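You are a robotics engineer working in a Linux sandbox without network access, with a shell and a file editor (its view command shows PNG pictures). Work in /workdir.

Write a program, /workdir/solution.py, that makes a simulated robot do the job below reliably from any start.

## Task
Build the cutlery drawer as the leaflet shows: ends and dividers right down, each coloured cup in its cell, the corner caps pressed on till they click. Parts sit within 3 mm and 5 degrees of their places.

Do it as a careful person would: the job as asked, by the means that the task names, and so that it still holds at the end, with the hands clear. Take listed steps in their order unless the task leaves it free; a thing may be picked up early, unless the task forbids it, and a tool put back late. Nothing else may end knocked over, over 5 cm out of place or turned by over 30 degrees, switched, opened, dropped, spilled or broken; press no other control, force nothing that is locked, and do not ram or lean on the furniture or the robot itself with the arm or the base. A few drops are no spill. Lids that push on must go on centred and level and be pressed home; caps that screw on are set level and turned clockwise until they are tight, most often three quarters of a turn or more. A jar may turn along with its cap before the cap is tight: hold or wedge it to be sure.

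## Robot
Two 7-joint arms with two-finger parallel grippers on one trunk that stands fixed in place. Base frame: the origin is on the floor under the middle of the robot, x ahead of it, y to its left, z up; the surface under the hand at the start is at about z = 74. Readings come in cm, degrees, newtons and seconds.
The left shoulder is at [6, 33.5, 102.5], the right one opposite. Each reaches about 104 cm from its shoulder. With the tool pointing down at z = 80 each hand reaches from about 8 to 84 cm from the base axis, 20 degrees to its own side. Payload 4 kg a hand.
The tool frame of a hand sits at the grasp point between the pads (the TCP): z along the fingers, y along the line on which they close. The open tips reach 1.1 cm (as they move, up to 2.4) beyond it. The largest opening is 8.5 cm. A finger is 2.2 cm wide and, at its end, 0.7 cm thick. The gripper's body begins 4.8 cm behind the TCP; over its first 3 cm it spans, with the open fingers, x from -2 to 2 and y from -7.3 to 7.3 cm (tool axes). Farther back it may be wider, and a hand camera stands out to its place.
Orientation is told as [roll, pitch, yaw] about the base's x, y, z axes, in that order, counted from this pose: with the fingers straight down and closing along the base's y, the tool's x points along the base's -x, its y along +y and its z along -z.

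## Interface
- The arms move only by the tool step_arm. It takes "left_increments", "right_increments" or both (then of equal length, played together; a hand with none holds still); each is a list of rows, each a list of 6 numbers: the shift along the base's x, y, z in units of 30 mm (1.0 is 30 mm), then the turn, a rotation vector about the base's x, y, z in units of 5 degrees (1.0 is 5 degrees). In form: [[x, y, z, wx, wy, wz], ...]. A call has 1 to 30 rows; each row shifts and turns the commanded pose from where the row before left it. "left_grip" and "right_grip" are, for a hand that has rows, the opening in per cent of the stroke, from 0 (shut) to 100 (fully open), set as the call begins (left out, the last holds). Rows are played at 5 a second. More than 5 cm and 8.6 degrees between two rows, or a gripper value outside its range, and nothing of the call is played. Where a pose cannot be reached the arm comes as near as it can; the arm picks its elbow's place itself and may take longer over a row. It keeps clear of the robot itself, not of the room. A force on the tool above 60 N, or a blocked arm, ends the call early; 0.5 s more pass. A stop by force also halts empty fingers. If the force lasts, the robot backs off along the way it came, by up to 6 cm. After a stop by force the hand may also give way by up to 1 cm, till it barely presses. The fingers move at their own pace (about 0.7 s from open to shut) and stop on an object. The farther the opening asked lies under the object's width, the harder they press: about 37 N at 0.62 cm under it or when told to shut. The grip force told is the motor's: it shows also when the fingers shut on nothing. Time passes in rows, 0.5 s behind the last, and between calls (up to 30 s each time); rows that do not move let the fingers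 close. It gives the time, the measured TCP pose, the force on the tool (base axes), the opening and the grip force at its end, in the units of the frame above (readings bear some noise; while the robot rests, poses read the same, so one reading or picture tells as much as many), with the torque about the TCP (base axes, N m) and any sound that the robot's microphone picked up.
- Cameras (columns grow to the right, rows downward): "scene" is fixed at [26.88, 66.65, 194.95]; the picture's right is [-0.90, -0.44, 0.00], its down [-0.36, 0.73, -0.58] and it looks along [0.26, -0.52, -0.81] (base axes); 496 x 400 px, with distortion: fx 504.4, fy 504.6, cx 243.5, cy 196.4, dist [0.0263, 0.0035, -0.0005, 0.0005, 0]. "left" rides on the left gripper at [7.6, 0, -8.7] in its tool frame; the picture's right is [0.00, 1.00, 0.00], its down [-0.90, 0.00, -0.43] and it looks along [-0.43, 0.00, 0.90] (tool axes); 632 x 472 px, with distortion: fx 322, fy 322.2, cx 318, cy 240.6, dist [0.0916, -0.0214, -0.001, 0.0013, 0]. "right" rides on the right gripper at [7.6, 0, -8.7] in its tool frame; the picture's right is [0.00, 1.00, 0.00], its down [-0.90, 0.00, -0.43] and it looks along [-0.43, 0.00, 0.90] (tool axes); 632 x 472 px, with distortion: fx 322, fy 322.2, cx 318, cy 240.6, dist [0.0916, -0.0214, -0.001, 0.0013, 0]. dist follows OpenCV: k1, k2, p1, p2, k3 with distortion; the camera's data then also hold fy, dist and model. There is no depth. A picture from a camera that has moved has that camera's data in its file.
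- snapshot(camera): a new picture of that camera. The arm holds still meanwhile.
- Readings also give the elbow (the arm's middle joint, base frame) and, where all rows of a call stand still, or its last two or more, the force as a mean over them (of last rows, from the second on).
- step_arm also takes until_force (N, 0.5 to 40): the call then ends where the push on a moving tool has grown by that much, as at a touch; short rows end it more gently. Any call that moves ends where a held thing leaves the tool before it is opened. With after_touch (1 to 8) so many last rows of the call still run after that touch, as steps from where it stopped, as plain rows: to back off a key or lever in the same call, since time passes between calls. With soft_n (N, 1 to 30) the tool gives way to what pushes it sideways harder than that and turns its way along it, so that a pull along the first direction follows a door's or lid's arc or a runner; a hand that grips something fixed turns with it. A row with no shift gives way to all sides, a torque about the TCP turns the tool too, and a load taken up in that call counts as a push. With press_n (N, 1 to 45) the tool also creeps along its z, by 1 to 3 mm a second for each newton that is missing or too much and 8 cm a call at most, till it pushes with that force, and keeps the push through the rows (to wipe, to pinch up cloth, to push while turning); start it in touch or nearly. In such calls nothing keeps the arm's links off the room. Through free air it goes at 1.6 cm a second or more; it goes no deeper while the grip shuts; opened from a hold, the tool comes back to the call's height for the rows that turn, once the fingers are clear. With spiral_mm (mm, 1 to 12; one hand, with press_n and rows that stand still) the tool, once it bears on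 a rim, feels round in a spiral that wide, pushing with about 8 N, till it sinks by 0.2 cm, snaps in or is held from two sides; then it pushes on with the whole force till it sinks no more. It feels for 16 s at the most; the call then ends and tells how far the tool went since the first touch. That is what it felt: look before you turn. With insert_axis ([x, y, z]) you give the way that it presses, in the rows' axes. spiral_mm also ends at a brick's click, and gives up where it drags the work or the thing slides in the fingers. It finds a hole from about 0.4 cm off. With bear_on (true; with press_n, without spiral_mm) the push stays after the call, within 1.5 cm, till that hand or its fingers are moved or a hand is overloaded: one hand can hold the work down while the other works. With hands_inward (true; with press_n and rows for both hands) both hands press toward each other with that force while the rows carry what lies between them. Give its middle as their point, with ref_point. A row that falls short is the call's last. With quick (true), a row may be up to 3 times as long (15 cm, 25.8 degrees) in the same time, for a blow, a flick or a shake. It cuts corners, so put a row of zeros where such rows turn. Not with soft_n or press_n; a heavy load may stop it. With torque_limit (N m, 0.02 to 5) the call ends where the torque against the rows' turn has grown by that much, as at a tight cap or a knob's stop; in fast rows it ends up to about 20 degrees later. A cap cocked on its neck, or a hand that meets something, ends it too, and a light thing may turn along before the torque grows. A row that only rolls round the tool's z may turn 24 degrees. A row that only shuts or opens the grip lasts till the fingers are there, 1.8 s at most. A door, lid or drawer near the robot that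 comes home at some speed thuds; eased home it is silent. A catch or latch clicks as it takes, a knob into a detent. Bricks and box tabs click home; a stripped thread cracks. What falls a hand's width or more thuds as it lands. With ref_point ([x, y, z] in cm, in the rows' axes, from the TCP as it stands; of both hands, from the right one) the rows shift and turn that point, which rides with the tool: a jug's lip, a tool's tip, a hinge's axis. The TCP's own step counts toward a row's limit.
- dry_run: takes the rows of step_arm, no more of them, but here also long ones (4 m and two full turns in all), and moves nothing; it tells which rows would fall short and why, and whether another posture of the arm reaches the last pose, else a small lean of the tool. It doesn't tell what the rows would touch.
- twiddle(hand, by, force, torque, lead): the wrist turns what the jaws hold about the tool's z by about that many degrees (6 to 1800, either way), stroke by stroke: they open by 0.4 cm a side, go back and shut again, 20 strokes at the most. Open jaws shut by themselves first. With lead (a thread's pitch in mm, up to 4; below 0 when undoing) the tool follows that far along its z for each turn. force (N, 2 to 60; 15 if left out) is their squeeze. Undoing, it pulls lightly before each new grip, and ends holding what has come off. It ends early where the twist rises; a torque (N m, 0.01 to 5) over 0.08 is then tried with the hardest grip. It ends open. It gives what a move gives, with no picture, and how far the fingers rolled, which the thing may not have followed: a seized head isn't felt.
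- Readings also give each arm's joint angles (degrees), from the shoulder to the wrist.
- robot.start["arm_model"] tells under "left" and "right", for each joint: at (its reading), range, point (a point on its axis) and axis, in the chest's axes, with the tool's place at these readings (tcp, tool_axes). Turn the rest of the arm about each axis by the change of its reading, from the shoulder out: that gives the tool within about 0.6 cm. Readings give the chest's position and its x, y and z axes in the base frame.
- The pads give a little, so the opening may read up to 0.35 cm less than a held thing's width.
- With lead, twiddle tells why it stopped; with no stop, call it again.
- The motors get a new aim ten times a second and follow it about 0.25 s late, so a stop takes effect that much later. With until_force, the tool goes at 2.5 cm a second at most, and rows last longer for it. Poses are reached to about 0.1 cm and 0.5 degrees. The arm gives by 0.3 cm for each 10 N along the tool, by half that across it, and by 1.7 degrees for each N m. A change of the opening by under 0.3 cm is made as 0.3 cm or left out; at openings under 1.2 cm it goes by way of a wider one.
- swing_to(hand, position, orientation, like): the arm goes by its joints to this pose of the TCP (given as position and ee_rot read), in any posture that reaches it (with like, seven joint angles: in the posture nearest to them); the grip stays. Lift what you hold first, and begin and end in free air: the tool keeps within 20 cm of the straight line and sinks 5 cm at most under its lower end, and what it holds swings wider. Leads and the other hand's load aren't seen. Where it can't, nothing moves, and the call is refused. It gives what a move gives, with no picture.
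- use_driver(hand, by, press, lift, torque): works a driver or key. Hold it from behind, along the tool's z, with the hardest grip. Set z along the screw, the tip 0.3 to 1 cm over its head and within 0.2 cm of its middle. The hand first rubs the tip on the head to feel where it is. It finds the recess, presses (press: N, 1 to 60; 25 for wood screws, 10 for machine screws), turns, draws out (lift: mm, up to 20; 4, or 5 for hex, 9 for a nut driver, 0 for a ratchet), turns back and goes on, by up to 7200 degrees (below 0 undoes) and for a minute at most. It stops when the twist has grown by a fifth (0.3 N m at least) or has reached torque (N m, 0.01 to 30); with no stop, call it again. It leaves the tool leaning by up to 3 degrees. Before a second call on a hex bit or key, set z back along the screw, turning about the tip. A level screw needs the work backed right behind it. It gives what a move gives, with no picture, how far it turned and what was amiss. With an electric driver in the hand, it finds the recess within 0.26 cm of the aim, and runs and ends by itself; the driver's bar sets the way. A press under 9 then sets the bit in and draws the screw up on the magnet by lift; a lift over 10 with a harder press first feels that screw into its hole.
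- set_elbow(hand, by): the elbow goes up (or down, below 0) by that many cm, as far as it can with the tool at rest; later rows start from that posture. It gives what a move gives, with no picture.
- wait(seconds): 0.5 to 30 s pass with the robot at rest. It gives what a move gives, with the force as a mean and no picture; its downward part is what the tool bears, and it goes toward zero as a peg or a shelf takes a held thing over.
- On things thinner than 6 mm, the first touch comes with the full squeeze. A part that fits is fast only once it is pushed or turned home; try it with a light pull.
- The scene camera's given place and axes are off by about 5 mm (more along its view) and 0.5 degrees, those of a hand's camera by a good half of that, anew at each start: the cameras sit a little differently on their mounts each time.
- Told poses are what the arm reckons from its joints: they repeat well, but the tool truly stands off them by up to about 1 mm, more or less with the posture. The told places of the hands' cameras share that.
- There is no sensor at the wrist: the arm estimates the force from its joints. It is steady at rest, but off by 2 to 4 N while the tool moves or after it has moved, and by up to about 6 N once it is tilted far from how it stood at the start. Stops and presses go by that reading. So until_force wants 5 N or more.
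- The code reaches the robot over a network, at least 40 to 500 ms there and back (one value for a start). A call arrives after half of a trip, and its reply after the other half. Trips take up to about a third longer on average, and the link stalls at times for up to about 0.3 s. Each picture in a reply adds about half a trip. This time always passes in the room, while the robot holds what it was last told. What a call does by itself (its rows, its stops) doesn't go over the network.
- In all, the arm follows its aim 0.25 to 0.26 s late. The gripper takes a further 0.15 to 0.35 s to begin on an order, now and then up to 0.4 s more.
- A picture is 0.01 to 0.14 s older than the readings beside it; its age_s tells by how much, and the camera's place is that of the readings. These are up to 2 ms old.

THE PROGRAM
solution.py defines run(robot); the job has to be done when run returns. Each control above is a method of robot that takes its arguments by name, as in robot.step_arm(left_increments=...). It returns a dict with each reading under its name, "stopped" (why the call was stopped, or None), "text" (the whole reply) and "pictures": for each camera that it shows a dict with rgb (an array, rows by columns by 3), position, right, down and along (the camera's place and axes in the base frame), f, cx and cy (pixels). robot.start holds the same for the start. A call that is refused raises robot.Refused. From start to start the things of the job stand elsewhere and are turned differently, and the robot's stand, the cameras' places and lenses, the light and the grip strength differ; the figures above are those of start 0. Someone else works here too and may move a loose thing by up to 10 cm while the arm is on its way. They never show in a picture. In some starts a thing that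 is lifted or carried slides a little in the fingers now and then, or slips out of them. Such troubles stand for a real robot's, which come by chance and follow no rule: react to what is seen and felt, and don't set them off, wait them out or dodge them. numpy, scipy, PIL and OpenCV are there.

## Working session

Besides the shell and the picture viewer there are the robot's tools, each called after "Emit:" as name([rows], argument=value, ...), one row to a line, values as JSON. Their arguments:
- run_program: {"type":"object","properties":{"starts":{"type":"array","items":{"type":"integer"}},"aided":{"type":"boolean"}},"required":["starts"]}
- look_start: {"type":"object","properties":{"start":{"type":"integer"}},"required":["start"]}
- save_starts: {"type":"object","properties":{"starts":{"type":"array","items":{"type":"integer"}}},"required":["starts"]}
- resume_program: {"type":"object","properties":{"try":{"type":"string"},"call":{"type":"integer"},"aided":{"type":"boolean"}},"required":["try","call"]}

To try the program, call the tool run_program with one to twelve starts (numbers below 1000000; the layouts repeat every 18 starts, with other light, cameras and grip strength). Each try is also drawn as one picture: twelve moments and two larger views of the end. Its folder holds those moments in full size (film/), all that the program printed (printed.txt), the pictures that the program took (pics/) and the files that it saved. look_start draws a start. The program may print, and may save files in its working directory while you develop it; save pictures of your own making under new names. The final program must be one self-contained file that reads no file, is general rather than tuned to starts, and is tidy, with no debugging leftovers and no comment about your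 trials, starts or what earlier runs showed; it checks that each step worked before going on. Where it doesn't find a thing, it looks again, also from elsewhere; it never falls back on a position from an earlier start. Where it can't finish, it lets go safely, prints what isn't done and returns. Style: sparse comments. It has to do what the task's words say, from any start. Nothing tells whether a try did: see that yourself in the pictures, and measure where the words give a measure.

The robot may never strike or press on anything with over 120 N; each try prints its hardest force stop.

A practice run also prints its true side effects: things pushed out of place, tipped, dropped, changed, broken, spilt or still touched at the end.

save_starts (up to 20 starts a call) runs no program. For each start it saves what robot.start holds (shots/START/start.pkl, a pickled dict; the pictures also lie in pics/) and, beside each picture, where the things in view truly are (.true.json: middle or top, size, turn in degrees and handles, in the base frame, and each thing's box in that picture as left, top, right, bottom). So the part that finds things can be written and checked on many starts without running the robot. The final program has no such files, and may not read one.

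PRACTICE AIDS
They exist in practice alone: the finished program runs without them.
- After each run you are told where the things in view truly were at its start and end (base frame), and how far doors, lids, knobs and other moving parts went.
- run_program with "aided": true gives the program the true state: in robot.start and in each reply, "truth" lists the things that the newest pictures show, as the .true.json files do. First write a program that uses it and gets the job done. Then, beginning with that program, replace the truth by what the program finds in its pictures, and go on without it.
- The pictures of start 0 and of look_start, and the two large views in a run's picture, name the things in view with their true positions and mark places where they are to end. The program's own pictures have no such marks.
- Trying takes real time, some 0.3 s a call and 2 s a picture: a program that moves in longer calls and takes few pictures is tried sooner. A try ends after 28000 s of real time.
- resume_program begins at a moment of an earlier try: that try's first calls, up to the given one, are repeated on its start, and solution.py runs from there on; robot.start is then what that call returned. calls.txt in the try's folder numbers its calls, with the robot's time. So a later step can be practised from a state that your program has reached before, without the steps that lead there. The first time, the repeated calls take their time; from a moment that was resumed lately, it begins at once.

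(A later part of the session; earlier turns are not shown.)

```bash
cd /workdir/dev && cat src/d_find.py
```

```text
# ---------------------------------------------------------------- finding things

# log(R/G), log(B/G) and log brightness against the table's: the range of each
PAINTS = {"shell": ((-0.2, -0.1), (0.16, 0.28), (0.0, 1.0)), "leaflet": ((-0.2, -0.08), (0.14, 0.34), (0.45, 1.5)),
          "front": ((-0.32, -0.1), (-0.03, 0.14), (-1.0, 0.7)), "back": ((-0.07, 0.03), (-0.12, 0.1), (-0.6, 0.9)),
          "cross": ((0.09, 0.33), (-0.3, 0.03), (-1.5, 0.1)), "long": ((0.09, 0.33), (-0.3, 0.03), (-1.5, 0.1)),
          "cap": ((-0.24, -0.06), (0.14, 0.4), (-1.5, 0.0)), "red": ((0.38, 1.2), (-0.1, 0.3), (-1.6, 0.3)),
          "yellow": ((0.0, 0.2), (-1.6, -0.35), (-1.2, 0.5)), "teal": ((-1.4, -0.42), (0.1, 0.35), (-1.6, 0.3))}
HALF_TURN = turn(z=180)
ONE_WAY = ("shell", "front", "back", "long")
ENOUGH = {"shell": 0.42, "cap": 0.62, "long": 0.58, "cross": 0.58, "back": 0.6}
CELL = 0.4
CUPS = ("teal", "yellow", "red")


def likeness(tones, paint):
    low, high = np.array(PAINTS[paint], np.float32).T
    outside = np.maximum(np.maximum(low - tones, tones - high), 0) / np.float32([0.045, 0.06, 0.2])
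    return np.exp(-(outside ** 2).sum(-1))


def painted(view, paint, points):
    tones, inside = view.sample(view.tones, points)
    return likeness(tones - view.camera.table_tone.astype(np.float32), paint), inside


def learn_table(views):
    spots = np.stack(np.meshgrid(np.arange(42, 85, 1.5), np.arange(-50, 45, 1.5), TABLE), -1).reshape(-1, 3)
    for camera in {view.camera for view in views}:
        samples = [view.sample(view.tones, spots) for view in views if view.camera is camera]
        camera.table_tone = np.median(np.vstack([tones[inside] for tones, inside in samples]), 0)


def resting(thing, roll, support=0.0, rise=0.0):
    """The thing rolled about its length and laid on something that high, one end higher by `rise`."""
    pitch = np.degrees(np.arcsin(rise / (thing.shape.hi - thing.shape.lo).max()))
    T = turn(x=pitch) @ turn(y=roll) if thing.kind in ("back", "front") else turn(y=pitch) @ turn(x=roll)
    low = apply(T, np.r_[thing.shape.skin, thing.shape.points])[:, 2].min()
    return shift(z=TABLE + support - low) @ T


def tumbles(thing, high):
    """The ways in which a thing may lie after a fall; if `high`, also on top of the shell."""
    rolls = {"front": (0, 90, -58, -127, 20, -20, 55, -90, 180), "cup": (0, 90, 180), "cap": (0, 90, 180)}
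    supports = [0, FLOOR] + [1.8] * (high or thing.kind not in ROUND) + [RIM - 0.7] * high
    rests = [resting(thing, roll, support) for roll in rolls.get(thing.kind, range(0, 180, 30)) for support in supports]
    if thing.kind not in ROUND:
        rests += [resting(thing, roll, 0.4, rise) for roll in (0, 90) for rise in (7, -7, 12, -12)]
    return rests


def covers(known, paint, level):
    """The corners of the boxes that hide a level from above, or that could be taken for a thing of that paint."""
    found = []
    for thing in known:
        hollow = thing.kind in ("shell", "front", "long stand", "short stand")
        for box in thing.shape.boxes if hollow else [np.c_[thing.shape.lo, thing.shape.hi]]:
            corners = apply(thing.T, list(itertools.product(*box)))
            if PAINTS.get(thing.paint) == PAINTS[paint]:
                found.append(corners)
            elif corners[:, 2].max() > level + hollow * 0.6 - 0.3:
                found.append(np.maximum(corners, (-np.inf, -np.inf, level)))
    return np.reshape(found, (-1, 8, 3))


def cast(views, paint, grid, known):
    """The edges and the colour that the views agree on in a level grid, less those of the known things."""
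    total, weight = np.zeros(grid.shape, np.float32), np.zeros(grid.shape[:2], np.float32)
    boxes = covers(known, paint, grid[0, 0, 2])
    for view in views:
        free = np.ones(view.clear.shape, np.float32)
        for corners in apply(inv(view.eye), boxes):
            if corners[:, 2].min() > 5:
                cv2.fillConvexPoly(free, cv2.convexHull(np.int32(view.pixels(corners))), 0)
        values, inside = view.sample(np.dstack([view.logs, cv2.erode(free, np.ones((3, 3)))]), grid)
        inside = cv2.erode(inside * values[..., 3], np.ones((3, 3)))
        total[..., :2] += edge_field(values[..., :3].copy(), 0.04) * inside[..., None]
        total[::2, ::2, 2] += painted(view, paint, grid[::2, ::2])[0] * inside[::2, ::2] * 4
        weight += inside
    return cv2.GaussianBlur(total / (np.maximum(weight, 1.5) + 0.5)[..., None], (0, 0), 1.1)[::2, ::2].copy()


def from_above(thing, rest):
    """The edges, their directions and the coloured spots that show from above."""
    shape, eye = thing.shape, apply(inv(rest), Z * 1000)
    seen = (np.abs(shape.dirs @ rest[2, :3]) < 0.7) & ((shape.normals @ rest[2, :3]).max(1) > 0.4) & (shape.weights > 0.35)
    seen &= ~shape.hides(shape.points, eye, -0.03)
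    spots = DABS[thing.kind][~shape.hides(DABS[thing.kind], eye, -0.03)]
    spots = spots[~SOLIDS[thing.kind].hides(spots + rest[2, :3] * 0.05, eye, 0.01)]
    return apply(rest, shape.points[seen]), shape.dirs[seen] @ rest[:3, :3].T, apply(rest, spots)


def proposals(views, thing, rests, known, area, count):
    """The poses, level like one of the rests, whose outline and colour the views agree on best."""
    xs, ys = np.arange(*area[0], CELL / 2), np.arange(*area[1], CELL / 2)
    fields, found = {}, []
    for rest in rests:
        points, dirs, spots = from_above(thing, rest)
        centre = apply(rest, thing.shape.middle) * (1, 1, 0)
        radius = np.linalg.norm((np.r_[points, spots] - centre)[:, :2], axis=1).max()
        half, top = int(radius / CELL) + 2, round(np.r_[points, spots][:, 2].max() * 4) / 4
        best, best_yaw = np.full((len(ys[::2]), len(xs[::2])), -9.0, np.float32), np.zeros((len(ys[::2]), len(xs[::2])))
        for yaw in np.arange(0, 360 if thing.kind == "front" and tilt_of(rest) else 180, min(45, np.degrees(0.7 / radius))):
            R = rot(Z * yaw)
            twice = 2 * np.arctan2(*(dirs @ R.T)[:, 1::-1].T)
            score = np.zeros_like(best)
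            for layer, at, values in ((0, points, np.cos(twice)), (1, points, np.sin(twice)), (2, spots, np.full(len(spots), 0.4))):
                levels = top - np.round((top - at[:, 2]) / 1.5) * 1.5
                cells = np.round((at - centre) @ R.T / CELL + half).astype(int)[:, 1::-1]
                for level in np.unique(levels):
                    if level not in fields:
                        fields[level] = cast(views, thing.paint, np.stack(np.meshgrid(xs, ys, level), -1)[:, :, 0], known)
                    kernel = np.zeros((2 * half + 1,) * 2, np.float32)
                    np.add.at(kernel, tuple(cells[levels == level].T), values[levels == level] / len(at))
                    score += cv2.filter2D(fields[level][..., layer], -1, kernel, borderType=cv2.BORDER_CONSTANT)
            best_yaw[score > best], best = yaw, np.maximum(score, best)
        peaks = np.argwhere(best == cv2.dilate(best, np.ones((7, 7))))
        found += [(best[i, j], standing(xs[2 * j], ys[2 * i], best_yaw[i, j], 0) @ shift(*-centre) @ rest)
                  for i, j in peaks[np.argsort(-best[tuple(peaks.T)])[:count]]]
    found.sort(key=lambda f: -f[0])
    if DEBUG: print("   peaks", thing.name, np.array([f[0] for f in found[:count]]))  # dbg
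    return [T for _, T in found[:count]]


def showing(view, thing, scene):
    """The spots of a thing whose colour a view can check."""
    spots = apply(thing.T, DABS[thing.kind]) if thing.kind in DABS and not thing.riders else np.zeros((0, 3))
    return spots[view.visible(spots, scene, thing)]


def feel_around(views, thing, scene, frame, steps, cell=0.2):
    """Takes that of the steps, in the frame's axes, by which the thing meets the most edges and its colour."""
    motions = np.tile(np.eye(4), (len(steps), 1, 1))
    motions[:, :3, :3], motions[:, :3, 3] = Rotation.from_rotvec(steps[:, 3:], degrees=True).as_matrix(), steps[:, :3]
    motions = frame @ motions @ inv(frame)
    scene = [thing] + [t for t in scene if t is not thing]

    def spread(points):
        return points @ motions[:, :3, :3].transpose(0, 2, 1) + motions[:, None, :3, 3]

    corners = apply(thing.T, thing.shape.corners)
    score = -0.01 * ((spread(corners) - corners) ** 2).sum(2).mean(1) / cell ** 2
    for view in views:
        points, dirs, weights = outlines(view, thing, scene)
        spots = showing(view, thing, scene)
        if len(points):
            groups = [np.flatnonzero(np.abs(dirs @ thing.T[:3, :3]).argmax(1) == axis) for axis in range(3)]
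            some = np.concatenate([group[::len(group) // 45 + 1] for group in groups])
            points, dirs, weights = points[some], dirs[some], weights[some]
            along = view.project(points + 0.01 * dirs)[0] - view.project(points)[0]
            twice = 2 * np.arctan2(along[:, 1], along[:, 0])
            blur = 0.45 * cell * np.median(view.scale(points))
            field, inside = view.sample(cv2.GaussianBlur(view.edges, (0, 0), blur) * np.hypot(blur, 0.7), spread(points))
            score = score + ((field[..., 0] * np.cos(twice) + field[..., 1] * np.sin(twice)) * inside) @ weights
        if len(spots):
            score = score + 0.3 * weights.sum() * painted(view, thing.paint, spread(spots[::len(spots) // 30 + 1]))[0].mean(1)
    thing.T = motions[score.argmax()] @ thing.T


def steps_within(thing, spans):
    """A grid of shifts and turns."""
    steps = np.repeat((0.2, np.degrees(0.26 / np.linalg.norm(thing.shape.corners[:, :2], axis=1).max())), 3)
    return np.array(list(itertools.product(*(np.arange(-int(s / d), int(s / d) + 1) * d for s, d in zip(spans, steps)))))


def grope(views, thing, scene, cells=(0.8, 0.8, 0.55, 0.4, 0.4, 0.28, 0.2)):
    """Homes in on a thing that may lie anyhow, by ever smaller steps in all six ways."""
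    half = (thing.shape.hi - thing.shape.lo) / 2
    spread = np.r_[1, 1, 1, np.degrees(1 / np.sqrt((half ** 2).sum() - half ** 2))]
    random = np.random.default_rng(0)
    for cell in np.array(cells) * min(1, half.max() / 2):
        steps = random.normal(size=(500, 6)) * (random.random((500, 6)) < 0.6) * spread * cell * 1.5
        feel_around(views, thing, scene, thing.T @ pose(thing.shape.middle), steps, max(cell, 0.15))
    with thing.loosened(ANYHOW):
        fit(views, [thing], scene, (5, 4, 3, 2), steady=True)


def follow_knocks(views, things, spot):
    """Finds anew the things near a spot where something fell; those that are gone count as lost."""
    for thing in things:
        if thing.kind == "leaflet" or thing.seat is not None or clearance(spot, [thing], 9) >= 9:
            continue
        if sum(len(outline(view, thing, things)[0]) for view in views) < len(thing.shape.points) / 2:
            continue
        (votes, mark), before = evidence(views, thing, things), thing.T
        if thing.kind not in EDGES:
            track(views, thing, things)
        elif mark < 0.75:
            grope(views, thing, things, (0.55, 0.4, 0.28, 0.2))
        better, mark_now = evidence(views, thing, things)
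        if better < votes + 10:
            thing.T = before
        thing.lost = bool(thing.kind in EDGES and max(mark, mark_now) < 0.45)


def evidence(views, thing, scene, hue=0.25):
    """Edge points met less edge points missed, and a mark of up to one in which the colour has a share."""
    scene = [thing] + [t for t in scene if t is not thing]
    met, expected, colours = 0.0, 0.0, []
    for view in views:
        points, dirs, weights = outlines(view, thing, scene)
        if len(points):
            slack = 0.85 + 0.05 * view.scale(points)
            _, offset, strength, _ = edge_terms(view, points, dirs, slack + 1)
            met += (weights * np.clip((strength - 6) / 8, 0, 1) * (np.abs(offset) < slack)).sum()
            expected += weights.sum()
        spots = showing(view, thing, scene)
        colours += list(painted(view, thing.paint, spots)[0]) if len(spots) else []
    return 2 * met - expected, met / (expected + 2) * (1 - hue * max(0, 1 - np.mean(colours or [1.0]) / 0.55))


def borrowed(views, thing, known):
    """The votes that known things nearby would lose by being hidden behind the thing."""
    near = [t for t in known if t.seat is None and clearance(apply(thing.T, thing.shape.skin), [t], 10) < 10]
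    return sum(evidence(views, t, known)[0] - evidence(views, t, known + [thing])[0] for t in near)


def put_back(things, poses, views, errors):
    for thing, T in zip(things, poses):
        thing.T = T
    for view, error in zip(views, errors):
        view.error = error


def best_fit(views, free, scene, steady=False, wide=(3, 2, 2)):
    """Fits narrowly, lest a shadow draw the edges off, and widely; keeps the better and gives its votes."""
    poses, errors, tried = [t.T for t in free], [view.error for view in views], []
    for reaches in ((2, 2, 2), wide):
        put_back(free, poses, views, errors)
        fit(views, free, scene, reaches, steady=steady)
        tried.append((sum(evidence(views, t, scene)[0] for t in free), [t.T for t in free], [view.error for view in views]))
    votes, poses, errors = max(tried, key=lambda t: t[0])
    put_back(free, poses, views, errors)
    return votes


def track(views, thing, scene, frame=None, spans=None, also=(), steady=True):
    """Fits a thing from where it was, from the best poses nearby and from those in `also`; gives its mark."""
    if frame is None:
        size = np.abs(thing.shape.corners - thing.shape.middle).max(0)[:2]
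        frame = standing(*apply(thing.T, thing.shape.middle)[:2], yaw_of(thing.T))
        spans = (*np.clip(size / 10, 0.8, 1.6), 0, 0, 0, 0 if thing.kind == "cap" else 35 / size.max())
    starts = [(thing.T, None), (thing.T, views)] + [(thing.T, views[:1])] * (not steady) + [(T, views) for T in also]
    errors, tried = [view.error for view in views], []
    for T, searched in starts:
        put_back([thing], [T], views, errors)
        if searched:
            feel_around(searched, thing, scene, frame, steps_within(thing, spans))
        votes = best_fit(views, [thing], scene, steady, (4, 3, 2) if steady else (5, 4, 3, 2))
        tried.append((votes - (3 + 0.03 * abs(votes)) * bool(searched), thing.T, [view.error for view in views]))
    _, T, errors = max(tried, key=lambda t: t[0])
    put_back([thing], [T], views, errors)
    return evidence(views, thing, scene)[1]


def flips(thing):
    """The poses in which a thing has much the same outline, turned round and turned over."""
    centre = pose((-2.3, 0, 4.6) if thing.kind == "front" else thing.shape.middle)
    turns = (X * 90, X * -90, Y * 90, Y * -90, X * 180) if thing.kind == "cup" else (Z * 180, X * 180, Y * 180)
    return [thing.T @ centre @ turn(*vec) @ inv(centre) for vec in turns]


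def gaping(views, thing, scene):
    """From -1 to 2: whether it is dark where the thing's opening should be."""
    rim, within = (apply(thing.T, points) for points in MOUTHS[thing.kind])
    outward = (within[0] - apply(thing.T, thing.shape.middle)) @ thing.T[:3, 2] * thing.T[:3, 2]
    seeing = [v for v in views if len(v.visible(within, scene)) > 5
              and (v.eye[:3, 3] - within[0]) @ outward > 0.3 * norm(outward) * norm(v.eye[:3, 3] - within[0])]
    shades = [np.median(v.sample(v.tones, rim)[0][:, 2]) - np.percentile(v.sample(v.tones, within)[0][:, 2], 20) for v in seeing]
    if DEBUG: print("      shades", np.array(shades))  # dbg
    return np.clip(np.mean(shades or [0.15]) / 0.15 - 1, -1, 2)


def turned_over(views, thing, scene):
    """Turns a cup or cap end for end if its opening shows at the other end; tells whether it did."""
    poses = thing.T, flips(thing)[-1]
    here, there = [gaping(views, thing, scene) for thing.T in poses]
    thing.T = poses[int(there > here + 0.7)]
    return thing.T is poses[1]


def cap_rests(thing):
    """The ways in which a cap may lie where it is: upright, upside down or on its side."""
    centre = apply(thing.T, thing.shape.middle)
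    support = max(0.0, centre[2] - TABLE - 0.85)
    rests = [resting(thing, roll, support * (support > 0.45)) for roll in (0, 180, 90)]
    rests += [turn(z=yaw) @ rests[2] for yaw in range(30, 360, 30)]
    return [shift(*(centre - apply(T, thing.shape.middle))[:2]) @ T for T in rests]


def bedded(thing, known):
    """The pose flat on the table or the shell's floor that a thing is very near to, if any."""
    R, centre = thing.T[:3, :3], apply(thing.T, thing.shape.middle)
    axis = np.abs(R[2]).argmax()
    level = rot(np.degrees(np.cross(R[:, axis] * np.sign(R[2, axis]), Z)))
    T = pose(centre, level @ R) @ shift(*-thing.shape.middle)
    floored = clearance(np.r_[centre[:2], TABLE + FLOOR / 2][None], [t for t in known if t.kind == "shell"]) < 0
    height = apply(T, thing.shape.skin)[:, 2].min() - TABLE - FLOOR * floored
    return raised(T, -height) if abs(R[2, axis]) > 0.997 and -0.7 < height < 0.35 else None


def find(views, thing, rests, known, area, count=8, fallen=False):
    """Puts the thing where the views show it best; gives its mark, or zero if that is not good enough."""
    tried, enough = [(0.0, 0.0, thing.T)], ENOUGH.get(thing.kind, 0.5)

    def judge(favour=0.0):
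        points = apply(thing.T, thing.shape.skin)
        room = min(clearance(points, known, 1), points[:, 2].min() - TABLE)
        votes, mark = evidence(views, thing, known, 1.0)
        mark *= (room < 0.6) * (np.clip((room + 1.1) / 0.7, 0, 1) if fallen else room > -0.25)
        if fallen and mark > 0.4:
            mark *= np.clip(1.1 - 0.6 * borrowed(views, thing, known) / max(votes, 20), 0, 1)
            if DEBUG: print("        borrowed", round(borrowed(views, thing, known)), round(votes))  # dbg
        favour += 0.15 * gaping(views, thing, known) if fallen and thing.kind in MOUTHS else 0
        tried.append((mark * (1 + favour), mark, thing.T))
        if DEBUG: print("     ", apply(thing.T, thing.shape.middle), np.round([yaw_of(thing.T), tilt_of(thing.T), mark, room, tried[-1][0]], 2))  # dbg
        return mark

    def seeing():
        return sorted(views, key=lambda v: -len(outline(v, thing, known)[0]))[:6]

    starts = proposals(views, thing, rests, known, area, count)
    if fallen and thing.T is not None and thing.T[2, 3] < TABLE + 1.2:
        starts.insert(0, thing.T)
    for thing.T in starts:
        if fallen:
            grope(seeing(), thing, known)
        else:
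            track(seeing(), thing, known, also=flips(thing)[:1] * (thing.kind in ONE_WAY))
        if judge() > (0.85 if fallen else enough + 0.1):
            break
    _, mark, thing.T = max(tried, key=lambda t: t[0])
    if fallen and mark:
        best_views = seeing()
        del tried[1:]
        for thing.T in cap_rests(thing) if thing.kind == "cap" else [thing.T] + flips(thing):
            if thing.kind == "cap":
                with thing.loosened((1, 1, 0.1, 0.05, 0.05, 20)):
                    track(best_views, thing, known, pose(apply(thing.T, thing.shape.middle)), (0.4, 0.4, 0, 0, 0, 15))
            else:
                grope(best_views, thing, known, (0.55, 0.4, 0.28, 0.2))
            if judge() > 0.4 and thing.kind != "cap" and (flat := bedded(thing, known)) is not None:
                thing.T = flat
                best_fit(best_views, [thing], known, True)
                judge(0.1)
        _, mark, thing.T = max(tried, key=lambda t: t[0])
    thing.score = mark  # dbg
    thing.lost = bool(mark < enough)
    return mark * (not thing.lost)


def find_stand(views, stand, dividers, known):
    """A stand has its two slots under its dividers."""
    poses = [standing(*apply(d.T, Y * side)[:2], yaw_of(d.T)) for d in dividers for side in (2.25, -2.25)]
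    votes = [evidence(views, stand, known)[0] + 200 * sum(norm(T[:3, 3] - stand.T[:3, 3]) < 1.5 for T in poses) for stand.T in poses]
    stand.T = poses[int(np.argmax(votes))]


def find_leaflet(views, leaflet, shell):
    """Lays the sheet's outline round the white that leans behind the shell."""
    whites = []
    for view in views:
        white = likeness(view.tones - view.camera.table_tone.astype(np.float32), "leaflet")
        white = (cv2.morphologyEx(white, cv2.MORPH_CLOSE, np.ones((5, 5))) - 0.4) * (view.clear > 0.9)
        hull = cv2.convexHull(view.project(apply(shell.T, shell.shape.corners))[0].astype(np.int32))
        whites.append(cv2.resize(cv2.fillConvexPoly(white, hull, 0), None, fx=0.5, fy=0.5, interpolation=cv2.INTER_AREA))
    corners = leaflet.shape.corners[[0, 4, 5, 1, 0]]
    border = np.vstack([np.linspace(a, b, 20) for a, b in zip(corners, corners[1:])])

    def cost(p):
        leaflet.T, total = standing(*p[:3]) @ turn(x=-p[3]), (p[3] - 25) ** 2 + (p[2] + 90) ** 2
        for view, white in zip(views, whites):
            local = apply(inv(view.eye), apply(leaflet.T, border))
            local[:, 2] = np.maximum(local[:, 2], np.abs(local[:, :2]).max(1) / 1.5)
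            polygon = np.round(view.pixels(local) * 8).astype(np.int32)
            total -= (cv2.fillPoly(np.zeros(white.shape, np.uint8), [polygon], 255, cv2.LINE_AA, 4) * white).sum() / 255
        return total

    best = np.r_[shell.T[:2, 3] + (18, 0), -90, 25]
    for size in (1, 0.5, 0.25):
        simplex = np.r_[[best], best + np.diag([4, 5, 6, 6]) * size]
        best = minimize(cost, best, method="Nelder-Mead", options=dict(initial_simplex=simplex, xatol=0.05, fatol=2)).x
    cost(best)
    with leaflet.loosened((1, 1, 0.2, 3, 0.2, 3), leaflet.T[:3, :3]):
        fit(views, [leaflet], [shell], (5, 4, 3, 2), steady=True)


def read_plan(views, leaflet, scene):
    """The cups' colours in the leaflet's view from above, from its top cell down."""
    cells = [apply(leaflet.T, dabs((14.6, 15.3, 0, 0, z - 0.4, z + 0.4))) for z in (6.2, 4.55, 2.9)]
    seeing = [v for v in views if all(len(v.visible(cell, scene, leaflet)) == len(cell) for cell in cells)]
    if not seeing:
        return None
    hues = [np.mean([v.sample(v.tones, cell)[0].mean(0) - v.camera.table_tone for v in seeing], 0)[:2] for cell in cells]
    return min(itertools.permutations(CUPS),
               key=lambda order: sum(norm(hue - np.mean(PAINTS[paint][:2], 1)) for hue, paint in zip(hues, order)))
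```

Emit:
run_program(starts=[77,78,79,80,81,82])

```text
start 77: the program ran to its end; ended at 1328 s after 621 calls; force stops 0; side effects: none; picture: runs/045_start77/film.png
truly, at the start (base frame, cm): drawer shell middle [51.9, -4.3, 78.1], turned 87.0 degrees; drawer back middle [53.8, -28.4, 77.3], turned -93.0 degrees; cutlery drawer front middle [62.7, 25.9, 78.6], turned -89.0 degrees; cross divider middle [60.1, -35.7, 77.2], turned 11.0 degrees; long divider middle [30.5, -10.7, 77.2], turned -87.0 degrees; cross divider middle [61.0, -40.1, 77.2], turned 11.0 degrees; long divider middle [35.0, -10.4, 77.2], turned -87.0 degrees; drawer cup middle [43.5, 27.4, 77.3], turned -83.0 degrees; drawer cup middle [71.0, 39.4, 77.3], turned 180.0 degrees; drawer cup middle [41.9, 37.3, 77.3], turned -159.0 degrees; corner cap middle [31.4, 31.3, 74.6], turned -89.0 degrees; corner cap middle [31.2, 19.3, 74.6], turned -110.0 degrees; corner cap middle [38.8, -40.1, 74.6], turned 100.0 degrees; corner cap middle [43.6, -54.8, 74.6], turned -60.0 degrees; long stand middle [32.7, -10.6, 75.0], turned -87.0 degrees; short stand middle [60.5, -37.9, 75.0], turned 11.0 degrees
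truly, at the end (base frame, cm): drawer shell middle [51.9, -4.4, 78.1], turned 87.0 degrees; drawer back middle [52.9, 14.2, 78.1], turned -93.0 degrees; cutlery drawer front middle [50.8, -25.8, 79.4], turned 87.0 degrees; cross divider middle [52.6, 7.5, 77.5], turned -3.0 degrees; long divider middle [55.1, -4.6, 77.5], turned 87.0 degrees; cross divider middle [52.2, 1.1, 77.5], turned -3.0 degrees; long divider middle [48.7, -4.2, 77.5], turned 87.0 degrees; drawer cup middle [59.1, 10.3, 78.1], turned -92.0 degrees; drawer cup middle [52.7, 10.7, 78.1], turned -2.0 degrees; drawer cup middle [46.4, 11.1, 78.1], turned -3.0 degrees; corner cap middle [63.0, 13.6, 82.2], turned 52.0 degrees; corner cap middle [42.9, 14.8, 82.2], turned 161.0 degrees; corner cap middle [61.0, -23.5, 82.2], turned 11.0 degrees; long stand middle [32.7, -10.6, 75.0], turned -86.0 degrees
Trying again with the yellow cup: the yellow cup is not where it was.

start 78: the program ran to its end; ended at 1269 s after 636 calls; force stops 0; side effects: none; picture: runs/045_start78/film.png
truly, at the start (base frame, cm): drawer shell middle [68.0, 4.1, 78.1], turned -90.0 degrees; drawer back middle [69.0, -23.0, 77.3], turned -78.0 degrees; cutlery drawer front middle [74.5, 30.8, 78.6], turned 88.0 degrees; cross divider middle [60.9, -33.5, 77.2], turned -5.0 degrees; long divider middle [47.7, -7.3, 77.2], turned -91.0 degrees; cross divider middle [60.5, -37.9, 77.2], turned -5.0 degrees; long divider middle [52.2, -7.4, 77.2], turned -91.0 degrees; drawer cup middle [64.0, 40.5, 77.3], turned 156.0 degrees; drawer cup middle [80.9, 41.3, 77.3], turned -137.0 degrees; drawer cup middle [51.7, 38.8, 77.3], turned -169.0 degrees; corner cap middle [45.3, 33.3, 74.6],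 turned -23.0 degrees; corner cap middle [57.6, 31.2, 74.6], turned 51.0 degrees; corner cap middle [43.3, -27.5, 74.6], turned 171.0 degrees; corner cap middle [46.9, -32.8, 74.6], turned 178.0 degrees; long stand middle [49.9, -7.4, 75.0], turned -91.0 degrees; short stand middle [60.7, -35.7, 75.0], turned -5.0 degrees
truly, at the end (base frame, cm): drawer shell middle [67.9, 5.0, 78.1], turned -89.0 degrees; drawer back middle [68.2, -13.7, 78.1], turned 91.0 degrees; cutlery drawer front middle [67.6, 26.5, 79.4], turned -89.0 degrees; cross divider middle [68.1, -7.0, 77.6], turned 1.0 degrees; long divider middle [71.1, 5.0, 77.5], turned -89.0 degrees; cross divider middle [68.0, -0.6, 77.5], turned 1.0 degrees; long divider middle [64.7, 4.9, 77.5], turned -89.0 degrees; drawer cup middle [61.7, -10.2, 78.1], turned 90.0 degrees; drawer cup middle [68.2, -10.2, 78.1], turned -179.0 degrees; drawer cup middle [74.6, -10.0, 78.1], turned -89.0 degrees; corner cap middle [57.5, 23.4, 82.2], turned 79.0 degrees; corner cap middle [77.7, 23.7, 82.2], turned 39.0 degrees; corner cap middle [58.1, -13.8, 82.2], turned 96.0 degrees; corner cap middle [78.3, -13.5, 82.2], turned -95.0 degrees; long stand middle [49.9, -7.4, 75.0], turned -91.0 degrees
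Trying again with a long divider: the long divider does not go in.

start 79: the program ran to its end; ended at 1195 s after 530 calls; force stops 0; side effects: none; picture: runs/045_start79/film.png
truly, at the start (base frame, cm): drawer shell middle [57.3, -0.1, 78.1], turned -103.0 degrees; drawer back middle [63.7, -27.2, 77.3], turned -101.0 degrees; cutlery drawer front middle [46.9, 33.9, 78.6], turned -90.0 degrees; cross divider middle [64.3, -33.9, 77.2], turned 8.0 degrees; long divider middle [33.8, -7.2, 77.2], turned -86.0 degrees; cross divider middle [65.0, -38.4, 77.2], turned 8.0 degrees; long divider middle [38.3, -6.9, 77.2], turned -86.0 degrees; drawer cup middle [55.5, 43.1, 77.3], turned -102.0 degrees; drawer cup middle [77.9, 39.3, 77.3], turned -10.0 degrees; drawer cup middle [36.0, 47.9, 77.3], turned 94.0 degrees; corner cap middle [30.0, 20.8, 74.6], turned 134.0 degrees; corner cap middle [43.5, 26.2, 74.6], turned -106.0 degrees; corner cap middle [28.0, -18.9, 74.6], turned -137.0 degrees; corner cap middle [36.6, -31.6, 74.6], turned 127.0 degrees; short stand middle [64.7, -36.2, 75.0], turned 8.0 degrees; long stand middle [36.0, -7.1, 75.0], turned -86.0 degrees
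truly, at the end (base frame, cm): drawer shell middle [57.3, -0.1, 78.1], turned -103.0 degrees; drawer back middle [53.3, -18.3, 78.1], turned 77.0 degrees; cutlery drawer front middle [62.0, 20.9, 79.4], turned -103.0 degrees; cross divider middle [54.7, -11.7, 77.5], turned -13.0 degrees; long divider middle [54.2, 0.6, 77.5], turned -103.0 degrees; cross divider middle [56.1, -5.5, 77.5], turned -13.0 degrees; long divider middle [60.4, -0.8, 77.5], turned -103.0 degrees; drawer cup middle [47.8, -13.4, 78.1], turned 78.0 degrees; drawer cup middle [54.1, -14.8, 78.1], turned -13.0 degrees; drawer cup middle [60.3, -16.3, 78.1], turned -13.0 degrees; corner cap middle [51.5, 20.2, 82.2], turned 91.0 degrees; corner cap middle [71.2, 15.8, 82.2], turned 32.0 degrees; corner cap middle [43.4, -16.1, 82.2], turned 154.0 degrees; corner cap middle [63.1, -20.5, 82.2], turned 169.0 degrees; long stand middle [36.0, -7.1, 75.0], turned -86.0 degrees
Trying again with the yellow cup: the yellow cup is not where it was.

start 80: the program ran to its end; ended at 1341 s after 553 calls; force stops 0; side effects: none; picture: runs/045_start80/film.png
truly, at the start (base frame, cm): drawer shell middle [57.1, -8.0, 78.1], turned -92.0 degrees; drawer back middle [54.9, -33.3, 77.3], turned -92.0 degrees; cutlery drawer front middle [56.1, 21.2, 78.6], turned -104.0 degrees; cross divider middle [58.4, -38.4, 77.2], turned -8.0 degrees; long divider middle [33.3, -5.5, 77.2], turned -92.0 degrees; cross divider middle [57.8, -42.9, 77.2], turned -8.0 degrees; long divider middle [37.8, -5.7, 77.2], turned -92.0 degrees; drawer cup middle [50.1, 44.7, 77.3], turned 117.0 degrees; drawer cup middle [61.6, 33.1, 77.3], turned -82.0 degrees; drawer cup middle [40.6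, 33.9, 77.3], turned -116.0 degrees; corner cap middle [40.4, 23.8, 74.6], turned -152.0 degrees; corner cap middle [30.2, 19.7, 74.6], turned 170.0 degrees; corner cap middle [34.1, -34.6, 74.6], turned 43.0 degrees; corner cap middle [41.6, -43.6, 74.6], turned -22.0 degrees; long stand middle [35.6, -5.6, 75.0], turned -92.0 degrees; short stand middle [58.1, -40.7, 75.0], turned -8.0 degrees
truly, at the end (base frame, cm): drawer shell middle [57.1, -7.9, 78.1], turned -92.0 degrees; drawer back middle [56.5, -26.5, 78.1], turned 88.0 degrees; cutlery drawer front middle [57.9, 13.6, 79.4], turned -92.0 degrees; cross divider middle [57.0, -13.4, 77.5], turned -2.0 degrees; long divider middle [54.0, -7.9, 77.5], turned -92.0 degrees; cross divider middle [56.8, -19.8, 77.5], turned -2.0 degrees; long divider middle [60.3, -8.0, 77.5], turned -92.0 degrees; drawer cup middle [50.3, -22.8, 78.1], turned 88.0 degrees; drawer cup middle [56.7, -23.1, 78.1], turned -92.0 degrees; drawer cup middle [63.0, -23.2, 78.1], turned -91.0 degrees; corner cap middle [67.9, 10.3, 82.2], turned -60.0 degrees; corner cap middle [47.7, 11.0, 82.2], turned -80.0 degrees; corner cap middle [46.4, -26.2, 82.2], turned 112.0 degrees; corner cap middle [66.6, -26.8, 82.2], turned 85.0 degrees; long stand middle [35.6, -5.6, 75.0], turned -92.0 degrees; short stand middle [58.1, -40.7, 75.0], turned -8.0 degrees
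Trying again with a corner cap: the corner cap is not where it was.

start 81: the program ran to its end; ended at 1240 s after 611 calls; force stops 0; side effects: none; picture: runs/045_start81/film.png
truly, at the start (base frame, cm): drawer shell middle [71.9, -1.2, 78.1], turned 100.0 degrees; drawer back middle [72.0, -30.6, 77.3], turned -72.0 degrees; cutlery drawer front middle [63.7, 26.1, 78.6], turned -88.0 degrees; cross divider middle [70.8, -41.1, 77.2], turned -6.0 degrees; long divider middle [49.0, -4.8, 77.2], turned -87.0 degrees; cross divider middle [70.4, -45.6, 77.2], turned -6.0 degrees; long divider middle [53.5, -4.5, 77.2], turned -87.0 degrees; drawer cup middle [81.6, 33.1, 77.3], turned 85.0 degrees; drawer cup middle [68.7, 46.3, 77.3], turned 116.0 degrees; drawer cup middle [59.4, 38.8, 77.3], turned 131.0 degrees; corner cap middle [49.1, 36.2, 74.6], turned 80.0 degrees; corner cap middle [53.2, 17.0, 74.6], turned 74.0 degrees; corner cap middle [54.9, -38.6, 74.6], turned -105.0 degrees; corner cap middle [46.8, -39.8, 74.6], turned 24.0 degrees; long stand middle [51.2, -4.6, 75.0], turned -87.0 degrees; short stand middle [70.6, -43.4, 75.0], turned -6.0 degrees
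truly, at the end (base frame, cm): drawer shell middle [72.0, -1.2, 78.1], turned 101.0 degrees; drawer back middle [68.5, 17.1, 78.1], turned -79.0 degrees; cutlery drawer front middle [75.9, -22.3, 79.4], turned 101.0 degrees; cross divider middle [70.9, 4.3, 77.5], turned 11.0 degrees; long divider middle [68.8, -1.8, 77.5], turned 101.0 degrees; cross divider middle [69.8, 10.5, 77.5], turned 11.0 degrees; long divider middle [75.1, -0.6, 77.6], turned 101.0 degrees; drawer cup middle [75.4, 14.8, 78.1], turned 101.0 degrees; drawer cup middle [69.0, 13.7, 78.1], turned -169.0 degrees; drawer cup middle [62.8, 12.5, 78.1], turned -169.0 degrees; corner cap middle [78.5, 19.0, 82.2], turned 1.0 degrees; corner cap middle [58.6, 15.2, 82.2], turned 98.0 degrees; corner cap middle [65.5, -21.3, 82.2], turned 147.0 degrees; corner cap middle [85.4, -17.6, 82.2], turned 13.0 degrees; long stand middle [51.2, -4.6, 75.0], turned -87.0 degrees
Trying again with the front: the front is not where it was.

start 82: the program ran to its end; ended at 1395 s after 963 calls; force stops 0; side effects: none; picture: runs/045_start82/film.png
truly, at the start (base frame, cm): drawer shell middle [67.7, -1.8, 78.1], turned 85.0 degrees; drawer back middle [70.1, -32.0, 77.3], turned -98.0 degrees; cutlery drawer front middle [73.0, 26.5, 78.6], turned 83.0 degrees; cross divider middle [65.3, -39.8, 77.2], turned 3.0 degrees; long divider middle [45.6, -5.3, 77.2], turned -94.0 degrees; cross divider middle [65.6, -44.3, 77.2], turned 3.0 degrees; long divider middle [50.1, -5.5, 77.2], turned -94.0 degrees; drawer cup middle [72.2, 36.2, 77.3], turned -76.0 degrees; drawer cup middle [79.5, 49.1, 77.3], turned 6.0 degrees; drawer cup middle [53.8, 37.5, 77.3], turned -92.0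 degrees; corner cap middle [46.8, 16.1, 74.6], turned 4.0 degrees; corner cap middle [49.8, 20.4, 74.6], turned 16.0 degrees; corner cap middle [53.5, -29.5, 74.6], turned 146.0 degrees; corner cap middle [46.9, -26.9, 74.6], turned 55.0 degrees; long stand middle [47.9, -5.4, 75.0], turned -94.0 degrees; short stand middle [65.4, -42.1, 75.0], turned 3.0 degrees
truly, at the end (base frame, cm): drawer shell middle [67.7, -2.0, 78.1], turned 85.0 degrees; drawer back middle [69.3, 16.6, 78.1], turned -95.0 degrees; cutlery drawer front middle [65.7, -23.4, 79.4], turned 85.0 degrees; cross divider middle [68.1, 3.5, 77.5], turned -5.0 degrees; long divider middle [64.4, -1.7, 77.5], turned 85.0 degrees; cross divider middle [68.7, 9.9, 77.5], turned -5.0 degrees; long divider middle [70.8, -2.2, 77.5], turned 85.0 degrees; drawer cup middle [75.4, 12.5, 78.1], turned -6.0 degrees; drawer cup middle [69.0, 13.1, 78.1], turned -96.0 degrees; drawer cup middle [62.6, 13.7, 78.1], turned -95.0 degrees; corner cap middle [59.3, 17.5, 82.2], turned 27.0 degrees; corner cap middle [79.4, 15.6, 82.2], turned -63.0 degrees; corner cap middle [55.9, -19.6, 82.2], turned 101.0 degrees; corner cap middle [76.0, -21.4, 82.2], turned 11.0 degrees; long stand middle [47.9, -5.4, 75.0], turned -93.0 degrees
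Trying again with a long divider: the right hand has no free way.
Trying again with a long divider: the right hand has no free way.
Trying again with a long divider: the right hand has no free way.
Trying again with a long divider: the right hand has no free way.
Trying again with a corner cap: the right hand has no free way.
```

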